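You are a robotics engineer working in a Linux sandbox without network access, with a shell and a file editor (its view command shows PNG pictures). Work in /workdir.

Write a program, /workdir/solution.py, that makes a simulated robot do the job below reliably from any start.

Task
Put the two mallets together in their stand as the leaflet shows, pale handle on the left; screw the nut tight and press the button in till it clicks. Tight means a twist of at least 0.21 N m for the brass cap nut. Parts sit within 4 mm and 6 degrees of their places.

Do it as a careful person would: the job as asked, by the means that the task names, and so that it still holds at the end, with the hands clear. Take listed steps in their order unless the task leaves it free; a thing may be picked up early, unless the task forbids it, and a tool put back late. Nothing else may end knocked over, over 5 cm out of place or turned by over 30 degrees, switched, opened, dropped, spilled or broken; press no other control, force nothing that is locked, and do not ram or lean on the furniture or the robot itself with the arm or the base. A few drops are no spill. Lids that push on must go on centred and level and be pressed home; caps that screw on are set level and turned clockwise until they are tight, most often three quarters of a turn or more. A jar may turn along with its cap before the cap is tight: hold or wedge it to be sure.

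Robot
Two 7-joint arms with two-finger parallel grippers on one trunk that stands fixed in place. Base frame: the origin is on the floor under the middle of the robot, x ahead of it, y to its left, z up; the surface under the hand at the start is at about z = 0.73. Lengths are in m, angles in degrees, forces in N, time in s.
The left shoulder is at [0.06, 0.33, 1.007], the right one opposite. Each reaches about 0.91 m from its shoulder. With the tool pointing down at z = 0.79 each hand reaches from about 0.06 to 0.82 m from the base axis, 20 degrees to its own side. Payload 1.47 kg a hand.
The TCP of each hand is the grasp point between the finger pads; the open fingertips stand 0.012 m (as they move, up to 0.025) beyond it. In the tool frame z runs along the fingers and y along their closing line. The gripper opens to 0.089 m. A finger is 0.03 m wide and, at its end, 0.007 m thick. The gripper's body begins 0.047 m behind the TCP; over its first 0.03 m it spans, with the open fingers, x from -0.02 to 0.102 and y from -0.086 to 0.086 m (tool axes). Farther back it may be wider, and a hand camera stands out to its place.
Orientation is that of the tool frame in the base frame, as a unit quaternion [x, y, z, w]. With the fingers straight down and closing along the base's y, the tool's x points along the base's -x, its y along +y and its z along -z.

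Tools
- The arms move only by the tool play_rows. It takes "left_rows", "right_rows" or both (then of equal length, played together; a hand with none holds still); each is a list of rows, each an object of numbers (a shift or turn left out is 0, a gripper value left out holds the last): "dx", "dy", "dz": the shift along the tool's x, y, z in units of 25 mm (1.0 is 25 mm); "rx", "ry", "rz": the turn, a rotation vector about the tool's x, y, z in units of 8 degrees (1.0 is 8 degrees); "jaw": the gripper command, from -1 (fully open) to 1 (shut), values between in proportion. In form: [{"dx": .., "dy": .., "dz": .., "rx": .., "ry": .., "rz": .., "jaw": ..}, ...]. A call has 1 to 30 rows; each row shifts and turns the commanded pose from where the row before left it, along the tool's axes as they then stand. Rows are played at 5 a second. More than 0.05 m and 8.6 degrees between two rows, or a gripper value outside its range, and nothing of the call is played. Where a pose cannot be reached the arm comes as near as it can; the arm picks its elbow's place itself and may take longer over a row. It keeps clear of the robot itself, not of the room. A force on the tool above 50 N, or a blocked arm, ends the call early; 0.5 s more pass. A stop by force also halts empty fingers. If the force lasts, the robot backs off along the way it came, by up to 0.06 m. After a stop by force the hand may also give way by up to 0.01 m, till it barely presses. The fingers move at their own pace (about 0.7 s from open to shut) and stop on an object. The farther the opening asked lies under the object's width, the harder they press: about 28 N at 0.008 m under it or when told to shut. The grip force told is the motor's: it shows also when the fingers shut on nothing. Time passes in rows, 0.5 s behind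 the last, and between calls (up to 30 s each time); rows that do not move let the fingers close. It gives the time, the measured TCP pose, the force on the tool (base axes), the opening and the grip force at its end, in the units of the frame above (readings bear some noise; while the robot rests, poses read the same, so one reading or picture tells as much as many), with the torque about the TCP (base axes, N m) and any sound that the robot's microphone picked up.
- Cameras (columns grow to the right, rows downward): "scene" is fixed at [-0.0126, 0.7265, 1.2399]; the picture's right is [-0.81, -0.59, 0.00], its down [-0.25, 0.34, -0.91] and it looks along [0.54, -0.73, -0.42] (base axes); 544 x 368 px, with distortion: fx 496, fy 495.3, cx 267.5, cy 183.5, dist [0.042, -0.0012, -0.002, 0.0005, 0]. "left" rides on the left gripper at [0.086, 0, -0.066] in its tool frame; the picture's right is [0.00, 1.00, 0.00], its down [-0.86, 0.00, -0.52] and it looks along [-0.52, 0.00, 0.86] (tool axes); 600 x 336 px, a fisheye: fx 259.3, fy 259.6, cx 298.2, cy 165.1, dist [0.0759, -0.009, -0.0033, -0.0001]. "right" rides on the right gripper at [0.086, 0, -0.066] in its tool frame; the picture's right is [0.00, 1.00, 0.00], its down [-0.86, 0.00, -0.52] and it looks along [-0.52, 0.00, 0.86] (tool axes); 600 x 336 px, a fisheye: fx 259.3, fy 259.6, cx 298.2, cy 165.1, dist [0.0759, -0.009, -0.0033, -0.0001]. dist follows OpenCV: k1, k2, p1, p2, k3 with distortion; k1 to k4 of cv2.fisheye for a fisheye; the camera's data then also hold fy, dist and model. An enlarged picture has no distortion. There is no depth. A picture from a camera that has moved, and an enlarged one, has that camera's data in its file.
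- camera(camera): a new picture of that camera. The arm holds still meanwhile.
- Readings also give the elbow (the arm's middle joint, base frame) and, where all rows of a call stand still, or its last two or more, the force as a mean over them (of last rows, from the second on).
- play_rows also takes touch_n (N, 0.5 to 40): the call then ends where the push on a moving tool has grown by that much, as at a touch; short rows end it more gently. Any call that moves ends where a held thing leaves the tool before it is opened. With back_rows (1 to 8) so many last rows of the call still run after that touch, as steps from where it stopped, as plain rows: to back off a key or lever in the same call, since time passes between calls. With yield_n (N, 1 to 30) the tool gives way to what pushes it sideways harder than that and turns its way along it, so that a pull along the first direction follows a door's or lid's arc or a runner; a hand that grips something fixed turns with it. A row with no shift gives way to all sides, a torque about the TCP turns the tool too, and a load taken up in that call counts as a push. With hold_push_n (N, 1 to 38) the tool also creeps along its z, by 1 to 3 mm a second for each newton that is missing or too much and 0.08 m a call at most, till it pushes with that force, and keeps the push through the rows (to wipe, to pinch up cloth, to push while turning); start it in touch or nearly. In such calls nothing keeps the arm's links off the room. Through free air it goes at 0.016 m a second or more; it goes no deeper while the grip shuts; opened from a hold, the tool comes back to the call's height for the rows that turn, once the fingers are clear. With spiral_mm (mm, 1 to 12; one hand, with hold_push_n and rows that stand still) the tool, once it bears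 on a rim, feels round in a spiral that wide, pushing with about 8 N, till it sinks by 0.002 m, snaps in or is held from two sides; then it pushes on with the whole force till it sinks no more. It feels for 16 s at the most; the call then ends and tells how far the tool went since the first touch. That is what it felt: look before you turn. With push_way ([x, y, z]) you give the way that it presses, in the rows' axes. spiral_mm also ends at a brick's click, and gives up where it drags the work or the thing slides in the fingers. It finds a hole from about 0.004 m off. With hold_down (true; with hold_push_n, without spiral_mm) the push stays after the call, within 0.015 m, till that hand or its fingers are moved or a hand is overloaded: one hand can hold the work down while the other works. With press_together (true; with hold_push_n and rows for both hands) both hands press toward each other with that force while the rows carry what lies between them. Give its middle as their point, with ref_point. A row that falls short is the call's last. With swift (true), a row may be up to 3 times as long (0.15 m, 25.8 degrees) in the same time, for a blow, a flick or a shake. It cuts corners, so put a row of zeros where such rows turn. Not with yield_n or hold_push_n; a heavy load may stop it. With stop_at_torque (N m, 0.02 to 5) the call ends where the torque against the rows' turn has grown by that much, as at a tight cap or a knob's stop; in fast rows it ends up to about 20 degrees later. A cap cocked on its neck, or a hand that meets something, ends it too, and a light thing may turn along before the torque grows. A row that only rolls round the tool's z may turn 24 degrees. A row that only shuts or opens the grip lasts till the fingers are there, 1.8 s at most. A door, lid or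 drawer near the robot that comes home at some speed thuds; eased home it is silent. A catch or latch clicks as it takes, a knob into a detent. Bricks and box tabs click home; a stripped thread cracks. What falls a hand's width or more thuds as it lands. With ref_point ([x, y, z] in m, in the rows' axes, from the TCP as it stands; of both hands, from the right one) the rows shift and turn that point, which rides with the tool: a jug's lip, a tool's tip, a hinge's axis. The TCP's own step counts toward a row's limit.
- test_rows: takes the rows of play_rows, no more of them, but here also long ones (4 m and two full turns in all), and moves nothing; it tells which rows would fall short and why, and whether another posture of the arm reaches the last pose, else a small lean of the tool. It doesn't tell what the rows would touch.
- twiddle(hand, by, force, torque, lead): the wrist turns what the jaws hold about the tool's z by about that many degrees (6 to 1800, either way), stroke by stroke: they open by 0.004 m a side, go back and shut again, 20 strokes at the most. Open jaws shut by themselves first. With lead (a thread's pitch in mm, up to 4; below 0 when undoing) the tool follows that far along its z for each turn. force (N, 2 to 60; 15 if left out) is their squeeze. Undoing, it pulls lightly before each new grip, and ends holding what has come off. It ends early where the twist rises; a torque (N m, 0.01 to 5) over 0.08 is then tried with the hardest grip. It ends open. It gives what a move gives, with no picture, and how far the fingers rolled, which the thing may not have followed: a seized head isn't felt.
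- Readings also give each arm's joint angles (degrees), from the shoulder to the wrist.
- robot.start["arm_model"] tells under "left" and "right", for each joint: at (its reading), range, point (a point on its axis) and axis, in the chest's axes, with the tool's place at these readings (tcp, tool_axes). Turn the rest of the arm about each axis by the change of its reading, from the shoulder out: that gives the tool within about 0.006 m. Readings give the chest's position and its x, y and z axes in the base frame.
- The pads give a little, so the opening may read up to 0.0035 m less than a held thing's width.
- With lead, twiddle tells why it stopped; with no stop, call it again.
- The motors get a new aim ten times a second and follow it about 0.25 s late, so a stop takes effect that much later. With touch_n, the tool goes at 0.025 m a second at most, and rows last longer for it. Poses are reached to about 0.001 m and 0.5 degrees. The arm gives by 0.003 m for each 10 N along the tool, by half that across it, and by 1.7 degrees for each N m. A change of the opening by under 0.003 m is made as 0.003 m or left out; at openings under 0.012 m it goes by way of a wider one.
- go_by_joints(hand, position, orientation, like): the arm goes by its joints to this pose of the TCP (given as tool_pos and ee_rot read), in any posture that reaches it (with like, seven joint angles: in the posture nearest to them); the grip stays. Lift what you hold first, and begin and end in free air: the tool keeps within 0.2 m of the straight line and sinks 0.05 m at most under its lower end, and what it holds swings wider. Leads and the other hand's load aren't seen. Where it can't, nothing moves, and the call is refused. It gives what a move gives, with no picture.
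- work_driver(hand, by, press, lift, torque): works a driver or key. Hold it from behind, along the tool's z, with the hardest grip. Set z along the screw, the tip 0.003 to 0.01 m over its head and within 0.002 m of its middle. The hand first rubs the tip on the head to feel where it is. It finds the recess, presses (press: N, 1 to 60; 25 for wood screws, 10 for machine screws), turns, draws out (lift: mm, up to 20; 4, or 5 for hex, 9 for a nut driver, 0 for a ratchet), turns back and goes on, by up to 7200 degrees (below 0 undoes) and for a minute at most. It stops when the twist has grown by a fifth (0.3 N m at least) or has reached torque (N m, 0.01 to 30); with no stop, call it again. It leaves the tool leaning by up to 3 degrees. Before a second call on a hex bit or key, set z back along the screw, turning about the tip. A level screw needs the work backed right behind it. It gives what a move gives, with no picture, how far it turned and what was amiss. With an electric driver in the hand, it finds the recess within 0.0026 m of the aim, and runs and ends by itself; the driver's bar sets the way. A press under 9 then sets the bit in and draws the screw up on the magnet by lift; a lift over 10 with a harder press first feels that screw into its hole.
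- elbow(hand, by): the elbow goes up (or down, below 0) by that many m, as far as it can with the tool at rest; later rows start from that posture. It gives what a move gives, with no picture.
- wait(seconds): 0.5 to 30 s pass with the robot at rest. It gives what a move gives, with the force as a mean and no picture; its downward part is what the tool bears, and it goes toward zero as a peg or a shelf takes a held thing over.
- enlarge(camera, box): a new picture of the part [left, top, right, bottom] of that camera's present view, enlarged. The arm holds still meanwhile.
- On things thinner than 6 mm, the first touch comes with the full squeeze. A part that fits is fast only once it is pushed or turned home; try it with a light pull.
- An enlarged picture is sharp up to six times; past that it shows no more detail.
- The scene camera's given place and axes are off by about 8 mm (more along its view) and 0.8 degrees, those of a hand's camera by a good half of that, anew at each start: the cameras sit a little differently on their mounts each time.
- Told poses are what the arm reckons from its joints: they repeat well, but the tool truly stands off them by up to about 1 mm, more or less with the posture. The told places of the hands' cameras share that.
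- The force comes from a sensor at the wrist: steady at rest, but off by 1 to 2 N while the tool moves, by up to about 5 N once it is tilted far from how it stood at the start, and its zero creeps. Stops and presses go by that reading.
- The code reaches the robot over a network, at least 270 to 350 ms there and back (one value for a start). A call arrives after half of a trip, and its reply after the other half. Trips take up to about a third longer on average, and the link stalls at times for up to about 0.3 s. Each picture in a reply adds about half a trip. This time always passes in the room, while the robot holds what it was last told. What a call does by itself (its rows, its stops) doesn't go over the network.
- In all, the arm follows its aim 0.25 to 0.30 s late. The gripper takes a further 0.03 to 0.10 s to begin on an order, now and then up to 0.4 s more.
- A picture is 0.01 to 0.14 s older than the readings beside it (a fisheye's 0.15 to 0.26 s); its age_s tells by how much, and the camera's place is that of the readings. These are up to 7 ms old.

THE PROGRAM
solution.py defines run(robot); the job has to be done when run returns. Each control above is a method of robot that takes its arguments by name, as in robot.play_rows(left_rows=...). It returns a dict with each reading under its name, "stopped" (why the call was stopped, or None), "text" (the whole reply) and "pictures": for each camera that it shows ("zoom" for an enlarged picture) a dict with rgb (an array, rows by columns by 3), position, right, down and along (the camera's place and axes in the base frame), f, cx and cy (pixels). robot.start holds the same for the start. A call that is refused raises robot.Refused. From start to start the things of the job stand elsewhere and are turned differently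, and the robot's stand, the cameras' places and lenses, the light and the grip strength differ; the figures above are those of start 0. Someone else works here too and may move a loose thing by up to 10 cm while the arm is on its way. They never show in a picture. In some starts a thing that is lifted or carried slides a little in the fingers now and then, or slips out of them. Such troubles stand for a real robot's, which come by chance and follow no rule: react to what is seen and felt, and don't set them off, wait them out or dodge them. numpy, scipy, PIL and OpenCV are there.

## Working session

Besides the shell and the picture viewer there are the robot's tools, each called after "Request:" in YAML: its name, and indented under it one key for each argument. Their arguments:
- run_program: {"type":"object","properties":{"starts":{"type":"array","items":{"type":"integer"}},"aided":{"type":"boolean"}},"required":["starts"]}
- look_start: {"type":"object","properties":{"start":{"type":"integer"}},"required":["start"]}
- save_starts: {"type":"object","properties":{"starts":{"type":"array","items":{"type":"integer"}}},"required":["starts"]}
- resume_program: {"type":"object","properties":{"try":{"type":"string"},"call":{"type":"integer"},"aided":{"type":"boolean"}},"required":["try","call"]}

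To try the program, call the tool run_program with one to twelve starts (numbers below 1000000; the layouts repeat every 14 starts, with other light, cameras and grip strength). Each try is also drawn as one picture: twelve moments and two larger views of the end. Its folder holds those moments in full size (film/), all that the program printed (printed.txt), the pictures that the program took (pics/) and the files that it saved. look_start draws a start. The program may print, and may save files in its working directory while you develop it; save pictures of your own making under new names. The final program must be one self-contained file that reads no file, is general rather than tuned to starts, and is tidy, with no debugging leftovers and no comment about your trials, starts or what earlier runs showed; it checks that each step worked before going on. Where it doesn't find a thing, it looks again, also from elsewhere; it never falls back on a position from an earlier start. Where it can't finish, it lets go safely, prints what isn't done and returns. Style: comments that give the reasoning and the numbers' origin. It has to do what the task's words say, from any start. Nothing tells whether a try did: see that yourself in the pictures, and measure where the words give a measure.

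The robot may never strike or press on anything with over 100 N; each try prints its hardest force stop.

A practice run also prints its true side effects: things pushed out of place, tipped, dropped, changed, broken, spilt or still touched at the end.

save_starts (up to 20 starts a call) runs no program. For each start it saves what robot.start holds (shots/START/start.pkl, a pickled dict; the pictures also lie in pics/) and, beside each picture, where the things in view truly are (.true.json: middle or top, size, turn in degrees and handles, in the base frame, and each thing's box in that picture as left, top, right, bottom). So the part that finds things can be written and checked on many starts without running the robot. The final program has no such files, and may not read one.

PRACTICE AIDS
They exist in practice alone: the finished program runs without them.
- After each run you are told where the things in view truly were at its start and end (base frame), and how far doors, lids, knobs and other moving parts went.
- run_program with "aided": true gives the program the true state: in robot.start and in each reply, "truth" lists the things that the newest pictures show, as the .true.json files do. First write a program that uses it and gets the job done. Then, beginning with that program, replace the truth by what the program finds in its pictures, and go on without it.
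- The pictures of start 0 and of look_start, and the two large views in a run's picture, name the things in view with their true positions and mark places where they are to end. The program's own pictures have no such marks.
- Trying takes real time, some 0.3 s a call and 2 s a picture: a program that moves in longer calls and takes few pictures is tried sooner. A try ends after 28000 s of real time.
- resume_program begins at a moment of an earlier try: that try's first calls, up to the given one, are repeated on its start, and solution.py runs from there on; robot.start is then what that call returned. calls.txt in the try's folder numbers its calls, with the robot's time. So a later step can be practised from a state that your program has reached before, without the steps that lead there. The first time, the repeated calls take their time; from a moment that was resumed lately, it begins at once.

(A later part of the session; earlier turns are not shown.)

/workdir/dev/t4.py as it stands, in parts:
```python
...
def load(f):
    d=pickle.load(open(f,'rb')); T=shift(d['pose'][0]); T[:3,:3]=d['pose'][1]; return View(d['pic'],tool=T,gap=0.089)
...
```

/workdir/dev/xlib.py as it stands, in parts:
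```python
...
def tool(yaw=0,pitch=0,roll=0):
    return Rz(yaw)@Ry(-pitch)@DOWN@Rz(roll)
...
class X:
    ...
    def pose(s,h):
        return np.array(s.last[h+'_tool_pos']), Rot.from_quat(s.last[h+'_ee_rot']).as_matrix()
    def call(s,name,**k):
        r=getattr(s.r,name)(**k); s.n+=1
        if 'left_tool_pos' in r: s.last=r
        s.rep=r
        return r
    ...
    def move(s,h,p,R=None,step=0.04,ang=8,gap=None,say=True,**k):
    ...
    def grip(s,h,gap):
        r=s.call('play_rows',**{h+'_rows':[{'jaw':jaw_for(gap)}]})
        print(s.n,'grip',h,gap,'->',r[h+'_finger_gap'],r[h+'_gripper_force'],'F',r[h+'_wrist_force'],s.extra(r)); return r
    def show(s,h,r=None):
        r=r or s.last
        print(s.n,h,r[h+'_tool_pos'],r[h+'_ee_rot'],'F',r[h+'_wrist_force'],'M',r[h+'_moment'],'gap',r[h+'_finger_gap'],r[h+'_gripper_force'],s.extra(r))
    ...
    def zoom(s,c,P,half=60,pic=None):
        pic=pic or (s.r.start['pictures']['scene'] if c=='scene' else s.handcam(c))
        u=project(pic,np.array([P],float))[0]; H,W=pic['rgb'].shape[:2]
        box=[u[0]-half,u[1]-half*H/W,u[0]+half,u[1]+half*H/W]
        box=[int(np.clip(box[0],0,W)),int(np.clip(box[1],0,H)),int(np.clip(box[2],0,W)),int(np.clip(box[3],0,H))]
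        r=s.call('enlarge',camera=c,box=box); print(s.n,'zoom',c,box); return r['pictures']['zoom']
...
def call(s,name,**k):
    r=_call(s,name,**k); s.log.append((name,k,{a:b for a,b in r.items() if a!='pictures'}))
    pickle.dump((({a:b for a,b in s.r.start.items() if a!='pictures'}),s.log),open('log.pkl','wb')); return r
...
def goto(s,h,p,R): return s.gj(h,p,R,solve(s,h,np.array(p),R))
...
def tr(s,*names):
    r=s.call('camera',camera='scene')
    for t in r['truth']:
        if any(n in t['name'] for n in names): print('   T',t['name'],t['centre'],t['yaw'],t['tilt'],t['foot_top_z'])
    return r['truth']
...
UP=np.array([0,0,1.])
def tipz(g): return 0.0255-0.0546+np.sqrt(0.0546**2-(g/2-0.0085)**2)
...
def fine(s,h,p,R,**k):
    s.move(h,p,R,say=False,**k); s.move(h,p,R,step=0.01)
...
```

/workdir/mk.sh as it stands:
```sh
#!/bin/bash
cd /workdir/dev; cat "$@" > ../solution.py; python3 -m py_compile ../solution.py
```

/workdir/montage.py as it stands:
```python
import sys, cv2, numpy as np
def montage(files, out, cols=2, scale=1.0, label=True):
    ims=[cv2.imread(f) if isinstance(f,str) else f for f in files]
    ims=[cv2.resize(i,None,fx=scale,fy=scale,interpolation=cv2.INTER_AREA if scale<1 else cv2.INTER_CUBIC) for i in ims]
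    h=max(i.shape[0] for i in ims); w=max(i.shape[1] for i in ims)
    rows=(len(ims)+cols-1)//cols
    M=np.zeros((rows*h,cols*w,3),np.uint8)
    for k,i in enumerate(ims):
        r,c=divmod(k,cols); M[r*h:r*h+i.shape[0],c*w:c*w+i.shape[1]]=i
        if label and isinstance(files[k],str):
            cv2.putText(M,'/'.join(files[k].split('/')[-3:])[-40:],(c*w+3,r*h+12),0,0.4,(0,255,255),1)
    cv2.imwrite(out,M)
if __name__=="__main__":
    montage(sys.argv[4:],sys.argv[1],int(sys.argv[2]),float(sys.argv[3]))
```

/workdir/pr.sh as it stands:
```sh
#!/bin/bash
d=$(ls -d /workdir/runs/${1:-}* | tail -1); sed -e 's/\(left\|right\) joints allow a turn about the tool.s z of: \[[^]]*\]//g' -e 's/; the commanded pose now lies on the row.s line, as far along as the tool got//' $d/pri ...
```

```bash
cd /workdir; cat dev/p10_geom.py dev/p30_view.py dev/p20_tmp.py; cat dev/e7.py
```

```text
import numpy as np
import cv2
from scipy.optimize import least_squares
from scipy.spatial.transform import Rotation

# ---------------------------------------------------------------------------
# Geometry. A pose is a 4 x 4 matrix in the base frame; lengths are in metres.
# ---------------------------------------------------------------------------
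MM = 0.001
X, Y, Z = np.eye(3)


def norm(v):
    return float(np.linalg.norm(v))


def unit(v):
    v = np.asarray(v, float)
    return v / np.maximum(np.linalg.norm(v, axis=-1, keepdims=True), 1e-12)


def turn(axis, degrees=1.0):
    """Pose that turns about `axis` by its length times `degrees`."""
    T = np.eye(4)
    T[:3, :3] = cv2.Rodrigues(np.radians(degrees) * np.asarray(axis, float))[0]
    return T


def shift(v):
    T = np.eye(4)
    T[:3, 3] = v
    return T


def inv(T):
    return np.linalg.inv(T)


def apply(T, points):
    return np.asarray(points, float) @ T[:3, :3].T + T[:3, 3]


def rotvec(T):
    """The turn of a pose as a rotation vector in degrees."""
    return np.degrees(Rotation.from_matrix(T[:3, :3]).as_rotvec())


def angle(a, b):
    return float(np.degrees(np.arccos(np.clip(np.dot(unit(a), unit(b)), -1, 1))))


def heading(v):
    return float(np.degrees(np.arctan2(v[1], v[0])))


def wrap(degrees, period=360.0):
    return (degrees + period / 2) % period - period / 2


def align(a, b):
    """The smallest turn that takes direction a to direction b."""
    axis = np.cross(a, b)
    return turn(unit(axis) if norm(axis) > 1e-9 else X, angle(a, b))


def about(point, T):
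    """The turn T made about `point` instead of the origin."""
    return shift(point) @ T @ shift(-np.asarray(point))


def blend(A, B, s):
    """The pose a share s of the way from A to B: straight, and turning evenly."""
    T = A @ turn(rotvec(inv(A) @ B), s)
    T[:3, 3] = A[:3, 3] + s * (B[:3, 3] - A[:3, 3])
    return T


# ---------------------------------------------------------------------------
# Shapes: boxes and turned bodies. They serve to predict edges in pictures and
# to keep the hands clear of things.
# ---------------------------------------------------------------------------
class Box:
    def __init__(self, low, high, stuff=None, frame=np.eye(4)):
        low, high = np.array(low) * MM, np.array(high) * MM
        self.frame, self.half = frame @ shift((low + high) / 2), (high - low) / 2
        self.back, self.stuff, self.hole = inv(self.frame), stuff, False

    def distance(self, p):
        """Signed distance from points in the box's own frame; negative inside."""
        d = np.abs(p) - self.half
        return np.linalg.norm(np.maximum(d, 0), axis=-1) + np.minimum(d.max(-1), 0)

    def edges(self, eye, step):
        for i in range(3):
            j, k = (i + 1) % 3, (i + 2) % 3
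            n = max(2, int(2 * self.half[i] / step))
            for a, b in ((1, 1), (1, -1), (-1, 1), (-1, -1)):
                if a * eye[j] > self.half[j] or b * eye[k] > self.half[k]:
                    p = np.zeros((n, 3))
                    p[:, i] = ((np.arange(n) + 0.5) / n * 2 - 1) * self.half[i]
                    p[:, j], p[:, k] = a * self.half[j], b * self.half[k]
                    yield p, np.tile(np.eye(3)[i], (n, 1))

    def skin(self, step):
        """Points on the surface, with their outward normals."""
        for i in range(3):
            j, k = (i + 1) % 3, (i + 2) % 3
            u, w = (np.linspace(-h, h, int(np.ceil(2 * h / step)) + 1) for h in self.half[[j, k]])
            for side in (-1, 1):
                p = np.zeros((len(u) * len(w), 3))
                p[:, i], p[:, j], p[:, k] = side * self.half[i], np.repeat(u, len(w)), np.tile(w, len(u))
                yield p, np.tile(side * np.eye(3)[i], (len(p), 1))


class Turned:
    """A body of revolution about z, from (radius, height) pairs that run from foot to top."""

    def __init__(self, profile, stuff=None, frame=np.eye(4), hole=False):
        self.r, self.z = np.array(profile, float).T * MM
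        self.frame, self.back, self.stuff, self.hole = frame, inv(frame), stuff, hole
        self.normals = unit(np.c_[np.diff(self.z), -np.diff(self.r)]) * (-1 if hole else 1)

    def distance(self, p):
        rim = self.r > 0
        side = np.hypot(p[..., 0], p[..., 1]) - np.interp(p[..., 2], self.z[rim], self.r[rim])
        end = np.maximum(self.z[0] - p[..., 2], p[..., 2] - self.z[-1])
        return np.hypot(np.maximum(side, 0), np.maximum(end, 0)) + np.minimum(np.maximum(side, end), 0)

    def edges(self, eye, step):
        rho, toward = np.hypot(eye[0], eye[1]) + 1e-9, np.arctan2(eye[1], eye[0])
        for i in range(1, len(self.r) - 1):
            # A circle shows where the profile has a corner, or where the surface turns out of sight.
            n = max(8, int(2 * np.pi * self.r[i] / step))
            phi = np.arange(n) * 2 * np.pi / n
            below, above = (m[0] * (rho * np.cos(phi - toward) - self.r[i]) + m[1] * (eye[2] - self.z[i]) > 0
                            for m in self.normals[i - 1:i + 1])
            corner = self.normals[i - 1] @ self.normals[i] < np.cos(np.radians(35))
            phi = phi[self.hole | (below != above) | (corner & below)]
            c, s = np.cos(phi), np.sin(phi)
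            yield np.c_[self.r[i] * c, self.r[i] * s, self.z[i] + 0 * c], np.c_[-s, c, 0 * c]
        for i, (out, up) in enumerate(self.normals):
            # The two lines along which the line of sight grazes a cone.
            cosine = (self.r[i] - up * (eye[2] - self.z[i]) / out) / rho if out > 0.05 else 2
            if abs(cosine) < 1:
                for phi in toward + np.array([-1, 1]) * np.arccos(cosine):
                    a, b = (np.array([self.r[k] * np.cos(phi), self.r[k] * np.sin(phi), self.z[k]])
                            for k in (i, i + 1))
                    n = max(1, round(norm(b - a) / step))
                    yield a + np.outer((np.arange(n) + 0.5) / n, b - a), np.tile(unit(b - a), (n, 1))

    def skin(self, step):
        run = np.r_[0, np.cumsum(np.hypot(np.diff(self.r), np.diff(self.z)))]
        rings = max(2, round(run[-1] / step))
        for s in (np.arange(rings) + 0.5) / rings * run[-1]:
            r, z = np.interp(s, run, self.r), np.interp(s, run, self.z)
            out, up = self.normals[np.searchsorted(run, s) - 1]
            n = max(3, round(2 * np.pi * r / step))
            c, sn = np.cos(np.arange(n) * 2 * np.pi / n), np.sin(np.arange(n) * 2 * np.pi / n)
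            yield np.c_[r * c, r * sn, z + 0 * c], np.c_[out * c, out * sn, up + 0 * c]


class Shape:
    """The union of some bodies, less those that are holes."""

    def __init__(self, *bodies):
        self.bodies = bodies
        self.hull = np.vstack([apply(b.frame, p) for b in bodies if not b.hole for p, _ in b.skin(8 * MM)])
        self.middle = (self.hull.min(0) + self.hull.max(0)) / 2
        self.radius = np.linalg.norm(self.hull - self.middle, axis=1).max()

    def distance(self, points, holes=False):
        d = np.min([b.distance(apply(b.back, points)) for b in self.bodies if not b.hole], axis=0)
        for b in self.bodies:
            if b.hole and holes:
                d = np.maximum(d, -b.distance(apply(b.back, points)))
        return d

    def in_sight(self, points, eye):
        """Which points the shape does not hide from the eye itself."""
        along = np.geomspace(0.8 * MM, 2 * self.radius, 28)[:, None, None] * unit(eye - points)
        return self.distance(points + along, holes=True).min(0) > -0.15 * MM

    def edges(self, eye, step):
        """Visible edge points about `step` apart, with their tangents."""
        found = [(apply(b.frame, p), t @ b.frame[:3, :3].T)
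                 for b in self.bodies for p, t in b.edges(apply(b.back, eye), step)]
        points, tangents = (np.vstack(a) for a in zip(*found))
        keep = (np.abs(self.distance(points, holes=True)) < 0.3 * MM) & self.in_sight(points, eye)
        return points[keep], tangents[keep]

    def skin(self, step):
        """Surface points, their normals and what they are made of."""
        found = [(apply(b.frame, p), n @ b.frame[:3, :3].T, [b.stuff] * len(p))
                 for b in self.bodies for p, n in b.skin(step)]
        points, normals, stuff = (np.concatenate(a) for a in zip(*found))
        keep = self.distance(points + MM * normals, holes=True) > 0.3 * MM
        keep &= self.distance(points - 0.4 * MM * normals, holes=True) < 0
        return points[keep], normals[keep], stuff[keep]


# ---------------------------------------------------------------------------
# Pictures
# ---------------------------------------------------------------------------
class View:
    """A picture and its camera. `mount` corrects the told camera pose, in the camera's axes."""

    def __init__(self, picture, mount=np.eye(4), tool=None, gap=None):
        self.rgb = np.asarray(picture["rgb"], np.float32)
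        self.height, self.width = self.rgb.shape[:2]
        self.f = np.array([picture["f"], picture.get("fy", picture["f"])])
        self.centre = np.array([picture["cx"], picture["cy"]])
        self.model, self.dist = picture.get("model"), picture.get("dist")
        self.told = shift(picture["position"])
        axes = np.array([picture["right"], picture["down"], picture["along"]], float).T
        self.told[:3, :3] = Rotation.from_matrix(axes).as_matrix()
        self.tool, self.gap = tool, gap
        self.smooth = cv2.GaussianBlur(self.rgb, (0, 0), 0.8)
        self.set_mount(mount)

    def set_mount(self, mount):
        self.pose = self.told @ mount
        self.back, self.eye = inv(self.pose), self.pose[:3, 3]
        self.free = np.ones((self.height, self.width), np.float32)
        if self.model == "fisheye":
            # The lens leaves the corners black.
            self.free = cv2.erode((self.smooth.max(2) > 9).astype(np.float32), np.ones((3, 3)))
        if self.tool is not None:
            for body in gripper_bodies(self.gap):
                corners = np.vstack([p for p, _ in body.skin(15 * MM)])
                self.hide(apply(self.tool @ body.frame, corners))

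    def hide(self, points, margin=1.5 * MM):
        """Leave out the part of the picture that these points span."""
        points = points[apply(self.back, points)[:, 2] > 0.02]
        if len(points) > 3:
            outline = cv2.convexHull(np.clip(self.project(points), -5000, 5000).astype(np.int32))
            cv2.fillConvexPoly(self.free, outline, 0)
            cv2.polylines(self.free, [outline], True, 0, max(1, int(2 * margin * self.scale(points.mean(0)))))

    def scale(self, point):
        """Pixels per metre at that point."""
        return self.f[0] / norm(point - self.eye)

    def lens(self, q):
        """Pixel of points given in the camera's axes."""
        k = self.dist
        if self.model == "fisheye":
            r = np.hypot(q[..., 0], q[..., 1]) + 1e-12
            t = np.minimum(np.arctan2(r, q[..., 2]), 1.5)
            u = q[..., :2] * (t * np.polyval([k[3], k[2], k[1], k[0], 1], t * t) / r)[..., None]
        else:
            u = q[..., :2] / np.maximum(q[..., 2:], 1e-3)
            if k is not None:
                x, y = np.clip(u[..., 0], -1.5, 1.5), np.clip(u[..., 1], -1.5, 1.5)
                s = x * x + y * y
                g = np.polyval([k[4], k[1], k[0], 1], s)
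                u = np.stack([x * g + 2 * k[2] * x * y + k[3] * (s + 2 * x * x),
                              y * g + 2 * k[3] * x * y + k[2] * (s + 2 * y * y)], -1)
        return u * self.f + self.centre

    def project(self, points):
        return self.lens(apply(self.back, points))

    def sample(self, image, pixels):
        """Values of `image` at any array of pixels; zero outside the picture."""
        flat = pixels.reshape(-1, 2).astype(np.float32)
        padded = np.vstack([flat, np.zeros((-len(flat) % 512, 2), np.float32)]).reshape(-1, 512, 2)
        values = cv2.remap(image, padded, None, cv2.INTER_LINEAR)
        return values.reshape((-1,) + image.shape[2:])[:len(flat)].reshape(pixels.shape[:-1] + image.shape[2:])


class Outline:
    """The edges that a shape should show in one view, and the picture's edges across them."""

    def __init__(self, view, shape, pose, reach, keep=None):
        self.view = view
        scale = view.scale(apply(pose, shape.middle))
        points, tangents = shape.edges(apply(inv(pose), view.eye), max(3 / scale, shape.radius / 45))
        if keep is not None:
            points, tangents = (a[keep(points)] for a in (points, tangents))
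        pixels = view.project(apply(pose, points))
        along = unit(view.project(apply(pose, points + 1e-4 * tangents)) - pixels)
        seen = view.sample(view.free, pixels) > 0.99 if len(points) else np.zeros(0, bool)
        self.share_seen = seen.mean() if len(points) else 0.0
        self.points, self.pixels, along = points[seen], pixels[seen], along[seen]
        self.across = along[:, ::-1] * [1, -1]
        self.scale, half = scale, int(reach * scale) + 4
        self.steps = np.arange(-half + 1, half)
        if not len(self.points):
            self.strength = self.found = np.zeros((0, len(self.steps)))
            return
        line = self.pixels[:, None] + np.arange(-half, half + 1)[:, None] * self.across[:, None]
        colour = np.mean([view.sample(view.smooth, line + k * along[:, None]) for k in (-1.5, 0, 1.5)], axis=0)
        change = colour[:, 2:] - colour[:, :-2]
        # A change of hue counts double: grain and shade change only the brightness.
        level = cv2.blur(colour, (7, 1))[:, 1:-1] + 12
        shade = (change * level).sum(2, keepdims=True) / (level * level).sum(2, keepdims=True)
        hue = np.linalg.norm(change - shade * level, axis=2) / np.linalg.norm(level, axis=2)
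        slope = np.hypot(shade[..., 0], 2.5 * hue)
        free = view.sample(view.free, line) > 0.99
        raw = np.linalg.norm(change, axis=2)
        left, right = np.roll(raw, 1, 1), np.roll(raw, -1, 1)
        peak = (raw > left) & (raw >= right) & free[:, 2:] & free[:, :-2]
        peak[:, [0, -1]] = False
        self.found = self.steps + 0.5 * (left - right) / np.minimum(left + right - 2 * raw, -1e-6) * peak
        # Saturating, so that one glaring edge does not outvote the many ordinary ones.
        self.strength = peak * slope ** 2 / (slope ** 2 + 0.12 ** 2)

    def offsets(self, pose, back=None):
        """How far (pixels) each model edge lies across from where it was sampled."""
        back = self.view.back if back is None else back
        return ((self.view.lens(apply(back @ pose, self.points)) - self.pixels) * self.across).sum(1)

    def match(self, offsets, width):
        """The likeliest picture edge for each model edge, and its weight."""
        weight = self.strength * np.exp(-0.5 * ((self.found - offsets[:, None]) / width) ** 2)
        best = weight.argmax(1)
        rows = np.arange(len(best))
        return self.found[rows, best], weight[rows, best]


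def fit(views, shape, place, spread, reach, keep=None, start=None):
    """Fit the pose place(v) to the edges in the views; v has prior deviations `spread`.

    Returns the pose, the share of the edges that the pictures confirm, and the outlines."""
    spread = np.array(spread, float)
    v = np.zeros(len(spread)) if start is None else np.array(start, float)
    for width in (reach, reach / 2.5, 0):
        outlines = [Outline(view, shape, place(v), 2 * width, keep) for view in views]
        outlines = [o for o in outlines if len(o.points) > 8]
        if not outlines:
            return place(v), 0.0, []
        for narrow in (1, 0.8, 0.6, 0.5, 0.4):
            pose, nudged = place(v), [place(v + d) for d in np.diag(spread * 1e-3)]
            A, b = np.eye(len(v)), -v / spread
            for o in outlines:
                now = o.offsets(pose)
                J = np.array([o.offsets(T) - now for T in nudged]).T * 1e3
                found, weight = o.match(now, max(1.2, width * narrow * o.scale))
                A, b = A + J.T @ (weight[:, None] * J), b + J.T @ (weight * (found - now))
            v = v + np.linalg.solve(A, b) * spread
    pose = place(v)
    support = np.concatenate([o.match(o.offsets(pose), max(1.2, 0.35 * MM * o.scale))[1] for o in outlines])
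    return pose, float(support.mean()), outlines

def gripper_bodies(gap):
    g=gap/2/MM
    return [Box((-16,g,-60),(16,g+14,14)),Box((-16,-g-14,-60),(16,-g,14))]
def stand(L=200,W=67,H=58,S=114,D=33,C=2,PL=250,PW=78,PH=8):
    hole=[(0,PH),(D/2,PH),(D/2,H-C),(D/2+C,H),(D/2+C,H+1),(0,H+1)]
    return Shape(Box((-PW/2,-PL/2,0),(PW/2,PL/2,PH),'pale'),Box((-W/2,-L/2,PH),(W/2,L/2,H),'brown'),
        *[Turned(hole,'dark',shift(Y*s*S/2*MM),True) for s in (1,-1)])
def draw(view,shape,pose,crop=None,zoom=1,im=None):
    im=cv2.resize(np.clip(view.rgb[:,:,::-1]*1.3,0,255).astype(np.uint8),None,fx=zoom,fy=zoom,interpolation=cv2.INTER_CUBIC) if im is None else im
    p,_=shape.edges(apply(inv(pose),view.eye),4/zoom/view.scale(pose[:3,3])); u=(view.project(apply(pose,p))+.5)*zoom-.5
    for a in u: cv2.circle(im,(int(round(a[0])),int(round(a[1]))),0,(255,255,0),-1)
    if crop:
        lo=np.maximum(u.min(0)-crop,0).astype(int); hi=(u.max(0)+crop).astype(int); im=im[lo[1]:hi[1],lo[0]:hi[0]]
    return im
def run(robot):
    x=X(robot); robot.start['pictures']=pickle.load(open('/workdir/shots/0/start.pkl','rb'))['pictures']
    F=[0.5293,-0.260]; R=tool(20,0,180); p=np.array(F+[0.7515+tipz(0.029)])
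    x.goto('right',p+0.2*UP,R); x.grip('right',0.042); x.fine('right',p,R,step=0.03); x.grip('right',0); p,_=x.pose('right')
    x.move('right',p+0.06*UP,R); x.savepic('right',x.zoom('right',p+0.04*UP,90),'held_n'); q=np.array([0.46,0.03,p[2]-0.02])
    x.move('right',q+0.08*UP,R); x.fine('right',q+0.005*UP,R); x.move('right',q-0.004*UP,R,touch_n=3,step=0.003); x.grip('right',0.045); x.move('right',q+0.15*UP,R)
    N=[t for t in x.tr('nut') if 'nut' in t['name']][0]['centre']
    x.goto('right',[0.35,-0.25,1.05],tool(20,60,180)); x.grip('right',0.06)
    R=tool(-30,0,180); p=np.array(N[:2]+[0.733+tipz(0.029)])
    x.goto('left',p+0.2*UP,R); x.grip('left',0.042); x.fine('left',p,R,step=0.03); x.grip('left',0); p,_=x.pose('left')
    x.move('left',[p[0],p[1],1.05],R); x.tr('nut')
    R2=tool(25,77,180); g=gpose(HL+0.09*UP,R2,0.01)
    x.goto('right',g-0.09*R2[:,2]+0.1*UP,R2); x.move('right',g-0.06*R2[:,2],R2); x.fine('right',g,R2,step=0.015); x.grip('right',0); x.tr('stud')
    t=np.array([0.625,0.13,0.956+0.005+p[2]-0.73])
    x.move('left',t+0.03*UP,R); x.fine('left',t,R); x.tr('nut','stud'); x.savepic('left',x.zoom('left',t-0.02*UP,90),'held_n2'); x.savepic('right',x.cam('right'),'hold')
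    x.move('left',t-0.015*UP,R,step=0.002,touch_n=3); x.tr('nut','stud'); x.zoom('scene',t-0.02*UP,45)
    for i in range(3):
        r=x.call('twiddle',hand='left',by=360,force=15,torque=0.3,lead=1.25); x.show('left'); print(r['time_s'],r['stopped'],r['left_joint angles']); x.tr('nut','stud')
    x.zoom('scene',t-0.02*UP,45)
```

```bash
cd /workdir; cat dev/e6.py; cat dev/t5.py; ./pr.sh 009 | cut -c1-260 | tail -30; cat runs/008_start0/calls.txt | tail -5; cat runs/009_start0/calls.txt | tail -45 | cut -c1-120
```

```text
def run(robot):
    x=X(robot); robot.start['pictures']=pickle.load(open('/workdir/shots/0/start.pkl','rb'))['pictures']
    p,R=x.pose('left'); x.savepic('left',x.cam('left'),'heldh_f')
    r=x.call('enlarge',camera='left',box=[140,16,460,336]); x.savepic('left',r['pictures']['zoom'],'heldh_z')
    # tracking: sum of commands against the measured pose
    c=np.zeros(3)
    for d in [(0,0,0),(0,0,0),(.5,0,0),(.5,0,0),(.5,0,0),(.5,0,0),(-.5,0,0),(-.5,0,0),(-.5,0,0),(-.5,0,0),(0,0,5),(0,0,5),(0,0,-5),(0,0,-5),(0,1,0),(0,-1,0),(0,0,0)]:
        c+=d; w=R.T@np.array(d)/25; x.call('play_rows',left_rows=[dict(dx=w[0],dy=w[1],dz=w[2])]); p1,R1=x.pose('left')
        print(d,'err',(p1-p)*1000-c,np.degrees(Rot.from_matrix(R1@R.T).as_rotvec()).round(2))
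    R2=tool(-25,70,180); p2=gpose(HL+0.149*UP,R2)
    x.fine('left',p2+0.055*UP,R2); x.tr('pale stud')
    x.push('left',8,rows=25,yield_n=2); x.tr('pale stud')
    x.grip('left',0.05)
    p3,_=x.pose('left'); x.move('left',p3-0.06*R2[:,2],R2,step=0.02); x.tr('pale stud')
    x.move('left',p3-0.06*R2[:,2]+0.12*UP,R2)
    x.goto('left',[0.35,0.3,1.05],tool(0,20,180))
    for F,H,top,th in (([0.5199,-0.1632],HL,0.956,30),([0.5247,-0.2132],HR,0.918,30)):
        R=tool(20,th,180); p=lowgrip(F+[0.7515],R,0.031,0.004)
        x.goto('right',p+0.12*UP,R); x.grip('right',0.042)
        x.move('right',p,R,step=0.02); x.move('right',p,R)
        x.grip('right',0.0); p,_=x.pose('right')
        x.move('right',p+0.27*UP,R,step=0.03)
        R2=tool(35,th,180); p2=H*[1,1,0]+[0,0,top]+R2@R.T@(p-(F+[0.75]))
        x.goto('right',p2+0.04*UP,R2); x.fine('right',p2+0.008*UP,R2); x.tr('ferrule'); x.savepic('right',x.zoom('right',H*[1,1,0]+[0,0,top],110),'held_f%d'%(top*1000))
        x.move('right',p2+(0.858-top-0.004)*UP,R2,step=0.005,touch_n=4); x.tr('ferrule','stud','bored')
        x.grip('right',0.045); p3,_=x.pose('right');  x.move('right',p3+0.13*UP,R2,step=0.02); x.tr('ferrule','stud','bored')
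    F=np.array([0.5095,-0.0108,0.73]); R=tool(35,30,180); p=gpose(F+0.05*UP,R)
    x.goto('right',p+0.15*UP,R); x.grip('right',0.075); x.fine('right',p,R,step=0.02); x.grip('right',0); p,_=x.pose('right')
    x.move('right',p+0.25*UP,R,step=0.03); x.tr('tapered'); p2=HL*[1,1,0]+[0,0,0.956]+p-F
    x.fine('right',p2+0.02*UP,R); x.tr('tapered'); x.savepic('right',x.zoom('right',p2+0.02*UP,150),'held_h')
    x.move('right',p2-0.09*UP,R,step=0.005,touch_n=5); x.tr('tapered','stud')
    x.grip('right',0.07); p3,_=x.pose('right');  x.move('right',p3+0.09*UP,R,step=0.02); x.tr('tapered','stud'); x.savepic('right',x.zoom('right',HL+0.21*UP,80),'stud')
from v import *
import xlib,glob,pickle,sys; sys.path.insert(0,'..')
from scipy.spatial import cKDTree
from montage import montage
np.set_printoptions(precision=2,suppress=True,linewidth=170)
def handle(L,stud,R=15.5,T=10.5,SH=120,WR=12,WZ=90,C=110,BC=4,BR=12,TC=1,SR=3.5,SL=10):
    p=[(0,0),(BR,0),(R-.8,BC*.6),(R,BC*1.6),(R,48),(R-.6,60),(WR+1.6,72),(WR+.3,WZ-7),(WR,WZ),(WR+.5,WZ+7),(WR+1.8,C-6),(R,C),(R,SH),(T,SH),(T,L-TC),(T-TC,L)]
    p+=[(SR,L),(SR,L+SL),(0,L+SL)] if stud else [(0,L)]
    return Shape(Turned(p))
def pale(L=208,**k): return handle(L,True,**k)
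def brown(L=180,**k): return handle(L,False,**k)
def ferrule(R=15.5,H=14,B=11.2,C=1,CO=.6):
    return Shape(Turned([(0,0),(R,0),(R,H-CO),(R-CO,H),(0,H)]),Turned([(0,-1),(B+C,-1),(B+C,0),(B,C),(B,H-C),(B+C,H),(B+C,H+1),(0,H+1)],hole=True))
def nut(R=14.5,K=10.5,H=16):
    return Shape(Turned([(0,0),(R,0),(R,K)]+[(R*.97*s,K+(H-K)*(1-s*s)) for s in (.9,.75,.55,.3,0)]))
def button(R=13.5,SR=5,SL=12,K=21,H=25):
    return Shape(Turned([(0,0),(SR,0),(SR,SL),(R,SL),(R,K),(R-.7,K+1.5),(R-2.5,K+2.7),(R-7,H-.3),(0,H)]))
def head(R0=22,R=27.5,K=68,H=75,RT=24,B=11.2,C=1):
    return Shape(Turned([(0,0),(R0-2,0),(R0,3),(R,K),(RT,H),(0,H)]),Turned([(0,-1),(B,-1),(B,H-C),(B+C,H),(B+C,H+1),(0,H+1)],hole=True))
def cross(A=21,W=23,L=54,R=22,N=18,NZ=27,K=35,C=3,B=11.2):
    p=[(0,A),(R-1,A),(N,NZ),(R,K),(R,L-C-2),(R-C,L),(0,L)]
    return Shape(Box((-A,-W,0),(A,W,46)),*[Turned(p,frame=shift(Z*.023)@turn(Y,s)) for s in (90,-90)],Turned([(0,-1),(B,-1),(B,45),(B+1,46),(B+1,47),(0,47)],hole=True))
def block(): return Shape(Box((-95,-30,0),(95,30,20)))
import inspect
def dflt(f,base=None): return {k:p.default for g in (f,base) if g for k,p in inspect.signature(g).parameters.items() if isinstance(p.default,(int,float))}
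up=lambda x,y,z,a: shift([x,y,z])@turn(Z,a)
lie=lambda x,y,L: up(x,y,.7575,-26)@shift(-X*L/2)@turn(Y,90)
OBJ=[(stand,up(.623,.07,.73,0),3),(pale,lie(.548,.295,.218),.4),(brown,lie(.562,.366,.18),.4),(ferrule,up(.52,-.163,.75,0),.3),(ferrule,up(.525,-.213,.75,0),.3),(nut,up(.529,-.26,.75,0),.3),
 (button,up(.452,-.213,.73,0),.3),(head,up(.509,-.011,.73,0),.3),(cross,up(.691,-.347,.73,7),.3),(block,up(.527,-.235,.73,-85),.3)]
DIM={f:dflt(f,handle if f in(pale,brown) else None) for f,_,_ in OBJ}
V=[]
CAM=np.eye(4); CAM[:3,:3]=np.array([[0,1,0],[-.855,0,-.518],[-.518,0,.855]]).T; CAM[:3,3]=[.086,0,-.066]
for f in sorted(glob.glob('../runs/00[34]_start0/pics/*_zoom.png')):
    n=int(f.split('/')[-1][:3]); h=0 if n<18 else 1
    v=View(xlib.loadpic(f[:-4])); v.tool=v.told@inv(CAM); v.gap=.089; v.h=h; v.name=f[8:11]+'/'+str(n); V.append(v)
keys={}; 
for v in V: v.g=keys.setdefault(tuple(v.told[:3,3].round(3)),len(keys))
names=[(f,k) for f in DIM for k in DIM[f]]
nm=12; no=3*len(OBJ); nd=len(names); nv=6*len(keys)
sig=np.r_[[3]*3,[.4]*3,[3]*3,[.4]*3,[s for _,_,q in OBJ for s in (q,q,.3)],[3]*nd,([.4]*3+[.05]*3)*len(keys)]
x=np.zeros(len(sig)); x[:12]=[-1.3,-2,-3.7,-.12,.03,.58,1.55,-1.48,-3,.54,.02,-.42]
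six=lambda a: shift(a[:3]*MM)@turn(a[3:])
def dims(f,x): return {k:DIM[f][k]+x[nm+no+i] for i,(g,k) in enumerate(names) if g is f}
def opose(j,x): a=x[nm+3*j:nm+3*j+3]; T=OBJ[j][1]; return shift([a[0]*MM,a[1]*MM,0])@about(T[:3,3],turn(Z,a[2]))@T
def mount(v,x): o=nm+no+nd+6*v.g; return six(x[6*v.h:6*v.h+6])@six(x[o:o+6])
for width in [2.5,2,1.5,1.2,1,.8,.6,.5,.4,.3]:
    A=np.diag(1/sig**2); b=-x/sig**2; S={f:f(**dims(f,x)) for f in DIM}
    SD={(g,k):g(**{**dims(g,x),k:dims(g,x)[k]+.25}) for g,k in names}; sc=[]
    for v in V:
        v.set_mount(mount(v,x))
        for j,(f,_,_) in enumerate(OBJ):
            T=opose(j,x); u=v.project(apply(T,S[f].middle))
            if apply(v.back@T,S[f].middle)[2]<.05 or np.abs(u-300).max()>300+S[f].radius*v.scale(T[:3,3]) or v.scale(T[:3,3])<1100: continue
            o=Outline(v,S[f],T,2*width*MM)
            if len(o.points)<30: continue
            now=o.offsets(T); found,w=o.match(now,max(1.2,width*MM*o.scale)); sc.append(w.mean()); w=w/max(1,o.scale/2500)**2
            idx=list(range(6*v.h,6*v.h+6))+list(range(nm+3*j,nm+3*j+3))+list(range(nm+no+nd+6*v.g,nm+no+nd+6*v.g+6)); J=[]
            for i in idx:
                y=x.copy(); y[i]+=.01; J.append((o.offsets(opose(j,y),inv(v.told@mount(v,y)))-now)*100)
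            eye=apply(inv(T),v.eye)
            for i,(g,k) in enumerate(names):
                if g is f:
                    P=np.vstack([apply(bd.frame,p) for bd in SD[g,k].bodies for p,t in bd.edges(apply(bd.back,eye),.25*MM)])
                    d,n=cKDTree(P).query(o.points); idx.append(nm+no+i)
                    J.append((((v.project(apply(T,P[n]))-o.pixels)*o.across).sum(1)-now)/.25*(d<.5*MM))
            J=np.array(J).T; A[np.ix_(idx,idx)]+=J.T@(w[:,None]*J); b[idx]+=J.T@(w*(found-now))
    x=x+np.linalg.solve(A,b); print(width,np.mean(sc).round(3),x[:12])
sd=np.sqrt(np.diag(np.linalg.inv(A)))
for f in DIM: print(f.__name__,{k:round(float(a),1) for k,a in dims(f,x).items()})
print([ (opose(j,x)[:3,3]*1000).round(1).tolist() for j in range(len(OBJ))],x[nm:nm+no]); print(x[nm+no+nd:].reshape(-1,6).std(0))
pickle.dump(x[:12],open('mount0.pkl','wb'))
S={f:f(**dims(f,x)) for f in DIM}; ims=[]
for n,j in [('004/27',0),('003/9',1),('003/31',3),('003/22',3),('003/32',5),('003/33',6),('003/36',7),('003/28',8),('003/35',8)]:
    v=[v for v in V if v.name==n][0]; v.set_mount(mount(v,x)); im=draw(v,S[OBJ[j][0]],opose(j,x),8,2); k=min(1,440/max(im.shape)); ims.append(cv2.resize(im,None,fx=k,fy=k,interpolation=cv2.INTER_AREA))
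montage(ims,'../m.png',3)
21 grip left 0 -> 0.0295 27.7 F [-0.3, 0.5, 0.2] 
22 move left [0.4602 0.028  1.05  ] err [-0.9  1.6 -0.6] 0.44 F [0.2, 0.4, -0.8] M [-0.05, 0.02, 0.0] gap 0.0295 
   T brass cap nut [0.46, 0.03, 1.029] -85.0 0 [1.021, 1.037]
refused it found no way there; nothing moved
24 move right [0.5632 0.1012 0.8437] err [ 0.2155 -0.4749  0.8534] 0.31 F [1.4, -0.3, 2.2] M [-0.15, 0.37, 0.1] gap 0.06 
26 move right [0.6162 0.1259 0.8302] err [-0.0692 -0.4821 -0.5495] 0.27 F [1.0, -0.5, 2.3] M [-0.14, 0.38, 0.11] gap 0.06 
27 grip right 0 -> 0.0295 27.9 F [1.0, -0.4, 2.3] 
   T pale studded handle [0.626, 0.129, 0.847] -116.0 1 [0.738, 0.957]
29 move left [0.625  0.13   1.0196] err [0.3 0.5 0.2] 0.21 F [-0.1, 0.2, -0.7] M [-0.03, 0.0, 0.01] gap 0.0295 
31 move left [0.625  0.13   0.9896] err [-0.4  0.3  0.2] 0.29 F [0.2, 0.3, -0.2] M [-0.05, 0.04, 0.0] gap 0.0295 
   T pale studded handle [0.626, 0.129, 0.847] -116.0 1 [0.738, 0.957]
   T brass cap nut [0.625, 0.13, 0.97] -85.0 0 [0.961, 0.978]
33 zoom left [208, 176, 388, 277]
35 move left [0.625  0.13   0.9746] err [ 0.3 -0.5 10.5] 0.13 F [0.0, 0.6, 1.1] M [-0.08, 0.02, 0.0] gap 0.0295  | stopped in row 5 (left hand): the force on the tool changed by as much as was asked
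   T pale studded handle [0.626, 0.129, 0.847] -116.0 1 [0.738, 0.957]
   T brass cap nut [0.626, 0.13, 0.964] -85.0 0 [0.956, 0.972]
37 zoom scene [131, 89, 221, 150]
38 left [0.6259, 0.1294, 0.9853] [0.966, -0.259, -0.003, -0.001] F [0.0, 0.5, 0.3] M [-0.09, 0.0, 0.01] gap 0.0449 0.2 fingers rolled: 360.0 | strokes: 4
252.3 None [18.1, 25.9, 1.9, 79.3, -0.9, 75.2, -10.1]
   T pale studded handle [0.627, 0.129, 0.849] -115.0 1 [0.739, 0.958]
   T brass cap nut [0.628, 0.129, 0.964] -86.0 1 [0.956, 0.972]
40 left [0.6272, 0.1281, 0.9853] [0.966, -0.257, -0.004, 0.0] F [-0.3, 0.6, 0.0] M [-0.09, -0.04, 0.0] gap 0.0449 0.0 fingers rolled: 360.0 | strokes: 4
281.1 None [16.1, 26.4, 4.7, 78.6, -2.1, 75.5, -8.9]
   T pale studded handle [0.627, 0.129, 0.849] -115.0 1 [0.74, 0.959]
   T brass cap nut [0.628, 0.129, 0.963] -87.0 1 [0.955, 0.972]
42 left [0.6279, 0.1283, 0.9847] [0.967, -0.256, -0.002, -0.001] F [0.1, 0.2, 0.2] M [-0.03, 0.02, 0.01] gap 0.0444 0.1 fingers rolled: 360.0 | strokes: 4
310.1 None [14.9, 26.4, 6.3, 78.8, -3.1, 75.2, -8.3]
   T pale studded handle [0.626, 0.129, 0.849] -115.0 1 [0.74, 0.958]
   T brass cap nut [0.628, 0.129, 0.962] -87.0 1 [0.954, 0.97]
44 zoom scene [131, 89, 221, 150]
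98 162.9 s camera
99 164.4 s play_rows
100 166.3 s play_rows
101 166.6 s camera
102 167.1 s enlarge
102 165.6 s enlarge
103 167.7 s go_by_joints
104 169.2 s play_rows
105 171.5 s play_rows
106 172.5 s play_rows
107 174.3 s play_rows
108 175.6 s play_rows
109 175.9 s enlarge
110 178.5 s play_rows
111 180.0 s play_rows
112 181.1 s play_rows
113 182.7 s play_rows
114 184.0 s play_rows
115 185.6 s play_rows
116 186.0 s camera
117 189.7 s go_by_joints
118 191.0 s play_rows
119 194.1 s go_by_joints
120 196.2 s play_rows
121 198.4 s play_rows
122 199.5 s play_rows
123 200.8 s play_rows
124 203.3 s play_rows
125 203.6 s camera
126 208.5 s play_rows
127 210.4 s play_rows
128 211.4 s play_rows
129 214.2 s play_rows
130 214.5 s camera
131 216.8 s play_rows
132 218.0 s play_rows
133 219.1 s play_rows
134 219.4 s camera
135 219.9 s enlarge
136 220.4 s camera
137 222.5 s play_rows
138 222.8 s camera
139 223.6 s enlarge
140 252.3 s twiddle
141 252.6 s camera
142 281.1 s twiddle
143 281.4 s camera
144 310.1 s twiddle
145 310.5 s camera
146 311.0 s enlarge
```

View /workdir/start0/pics/000_scene.png

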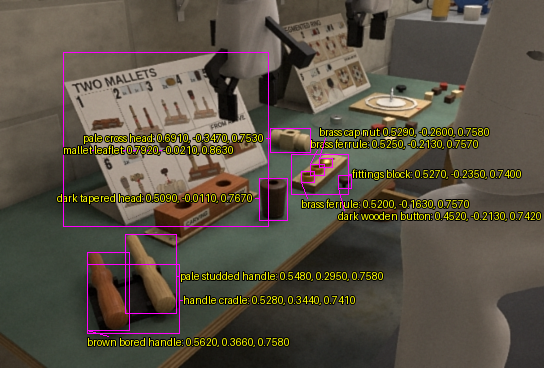

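```bash
cd /workdir; cat > dev/e8.py <<'EOF'
def run(robot):
    x=X(robot); robot.start['pictures']=pickle.load(open('/workdir/shots/0/start.pkl','rb'))['pictures']
    p,R=x.pose('right'); x.move('right',p+0.06*UP,R); x.move('right',p+0.06*UP+[-0.1,-0.2,0],R); x.tr('tapered')
    F=[0.5293,-0.260]; R=tool(20,0,180); p=np.array(F+[0.7515+tipz(0.029)])
    x.goto('right',p+0.2*UP,R); x.grip('right',0.042); x.fine('right',p,R,step=0.03); x.grip('right',0); p,_=x.pose('right')
    x.move('right',p+0.06*UP,R); q=np.array([0.46,0.03,p[2]-0.02])
    x.move('right',q+0.08*UP,R); x.fine('right',q+0.005*UP,R); x.move('right',q-0.004*UP,R,touch_n=3,step=0.003); x.grip('right',0.045); x.move('right',q+0.15*UP,R)
    N=[t for t in x.tr('nut','tapered') if 'nut' in t['name']][0]['centre']
    x.goto('right',[0.35,-0.3,1.05],tool(0,20,180)); x.grip('right',0.06)
    R=tool(-30,0,180); p=np.array(N[:2]+[0.733+tipz(0.029)])
    x.goto('left',p+0.3*UP,R); x.grip('left',0.042); x.fine('left',p,R,step=0.03); x.grip('left',0); p,_=x.pose('left')
    x.move('left',[p[0],p[1],1.05],R); x.tr('nut','tapered')
    t=np.array([0.625,0.13,0.956+0.005+p[2]-0.73])
    x.move('left',t+0.03*UP,R); x.fine('left',t,R); x.tr('nut','stud')
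    x.move('left',t-0.015*UP,R,step=0.002,touch_n=3); x.tr('nut','stud','tapered'); x.zoom('scene',t-0.04*UP,45)
    for i in range(2):
        r=x.call('twiddle',hand='left',by=1440,force=15,torque=0.3,lead=1.25); x.show('left'); print(r['time_s'],r['stopped'],r['left_joint angles']); x.tr('nut','stud','tapered')
    x.zoom('scene',t-0.04*UP,45)
EOF
./mk.sh xlib.py e8.py
```

```text
(no output)
```

Request:
resume_program:
  try: "008_start0"
  call: 102
  aided: true

```text
start 0: the program ran to its end; ended at 341 s after 37 calls; force stops 0; side effects: carver head on the floor; picture: runs/010_start0/film.png
truly, at the start (base frame, m): pale studded handle middle [0.548, 0.295, 0.758], turned -116.0 degrees; brass ferrule middle [0.52, -0.163, 0.757], turned -85.0 degrees; dark tapered head middle [0.509, -0.011, 0.767], turned -11.0 degrees; brown bored handle middle [0.562, 0.366, 0.758], turned -116.0 degrees; brass ferrule middle [0.525, -0.213, 0.757], turned -85.0 degrees; pale cross head middle [0.691, -0.347, 0.753], turned -173.0 degrees; brass cap nut middle [0.529, -0.26, 0.758], turned -85.0 degrees; dark wooden button middle [0.452, -0.213, 0.742], turned 68.0 degrees; fittings block middle [0.527, -0.235, 0.74], turned -85.0 degrees; handle cradle middle [0.528, 0.344, 0.741], turned -116.0 degrees; mallet leaflet middle [0.792, -0.021, 0.863], turned -96.0 degrees
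truly, at the end (base frame, m): pale studded handle middle [0.624, 0.129, 0.847], turned 34.0 degrees; brass ferrule middle [0.625, 0.129, 0.865], turned 76.0 degrees; dark tapered head middle [0.146, 0.487, 0.026], turned 80.0 degrees; brown bored handle middle [0.625, 0.01, 0.828], turned -115.0 degrees; brass ferrule middle [0.625, 0.01, 0.865], turned -70.0 degrees; pale cross head middle [0.691, -0.347, 0.753], turned -173.0 degrees; brass cap nut middle [0.624, 0.129, 0.96], turned 119.0 degrees; dark wooden button middle [0.452, -0.213, 0.742], turned 68.0 degrees; mallet leaflet middle [0.792, -0.021, 0.863], turned -96.0 degrees; handle cradle middle [0.528, 0.344, 0.741], turned -116.0 degrees; fittings block middle [0.527, -0.235, 0.74], turned -85.0 degrees; pale segment middle [0.475, -0.519, 0.741], turned -80.0 degrees; pale segment middle [0.547, -0.519, 0.741], turned -82.0 degrees; pale segment middle [0.475, -0.597, 0.741], turned -106.0 degrees
6   0.029  0.7582] err [-1.      0.2    -0.0693] 0.21 F [0.2, 0.3, 0.2] M [-0.05, 0.03, 0.0] gap 0.0425 left joints allow a turn about the tool's z of: [220.0, -210.0]
23 grip left 0 -> 0.0295 28.1 F [0.3, 0.6, 0.5] left joints allow a turn about the tool's z of: [220.0, -210.0]
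24 move left [0.4599 0.0296 1.05  ] err [-0.2  1.4  0. ] 0.36 F [0.0, 0.0, -0.7] M [-0.01, 0.0, 0.0] gap 0.0295 left joints allow a turn about the tool's z of: [180.0, -170.0]
   T dark tapered head [0.146, 0.487, 0.026] 80.0 86 [-0.012, 0.063]
   T brass cap nut [0.461, 0.031, 1.03] -85.0 1 [1.022, 1.038]
26 move left [0.625 0.13  1.019] err [ 0.4 -0.9  1.4] 0.43 F [-0.1, -0.1, 0.0] M [0.0, -0.02, 0.01] gap 0.0293 left joints allow a turn about the tool's z of: [170.0, -200.0]
28 move left [0.625 0.13  0.989] err [-0.1  0.1  0.1] 0.57 F [-0.3, 0.1, -0.5] M [-0.01, -0.05, 0.01] gap 0.0293 left joints allow a turn about the tool's z of: [170.0, -200.0]
   T pale studded handle [0.625, 0.13, 0.847] -116.0 0 [0.738, 0.956]
   T brass cap nut [0.626, 0.13, 0.969] -87.0 1 [0.961, 0.977]
30 move left [0.625 0.13  0.974] err [0.3 0.2 8.8] 0.26 F [-0.3, 0.2, 0.5] M [-0.05, -0.08, 0.02] gap 0.0293 left joints allow a turn about the tool's z of: [170.0, -200.0] | stopped in row 7 (left hand): the force on the tool changed by as much as was asked; the commanded pose now lies on the row's line, as far along as the tool got
   T pale studded handle [0.626, 0.13, 0.847] -118.0 0 [0.738, 0.956]
   T dark tapered head [0.146, 0.487, 0.026] 80.0 86 [-0.012, 0.063]
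   T brass cap nut [0.627, 0.13, 0.963] -88.0 0 [0.954, 0.971]
32 zoom scene [132, 100, 222, 161]
33 left [0.6251, 0.1323, 0.9829] [0.006, 1.0, -0.007, 0.003] F [0.0, 0.5, 0.6] M [-0.08, -0.01, 0.0] gap 0.0444 0.0 fingers rolled: 1050.0 | strokes: 7
279.2 None [-2.1, 27.0, 28.0, 81.6, -12.2, 73.9, -154.1]
   T pale studded handle [0.625, 0.129, 0.847] -83.0 0 [0.738, 0.956]
   T dark tapered head [0.146, 0.487, 0.026] 80.0 86 [-0.012, 0.063]
   T brass cap nut [0.625, 0.129, 0.961] -61.0 0 [0.953, 0.969]
35 left [0.6249, 0.133, 0.9827] [0.007, 1.0, -0.015, 0.003] F [0.0, 0.4, 0.5] M [-0.05, 0.01, 0.01] gap 0.0444 0.1 fingers rolled: 900.0 | strokes: 6
339.4 None [-4.8, 27.1, 30.9, 82.3, -12.7, 73.3, -154.1]
   T pale studded handle [0.625, 0.13, 0.847] 34.0 0 [0.738, 0.956]
   T dark tapered head [0.146, 0.487, 0.026] 80.0 86 [-0.012, 0.063]
   T brass cap nut [0.625, 0.131, 0.96] 119.0 0 [0.952, 0.968]
37 zoom scene [132, 100, 222, 161]
```

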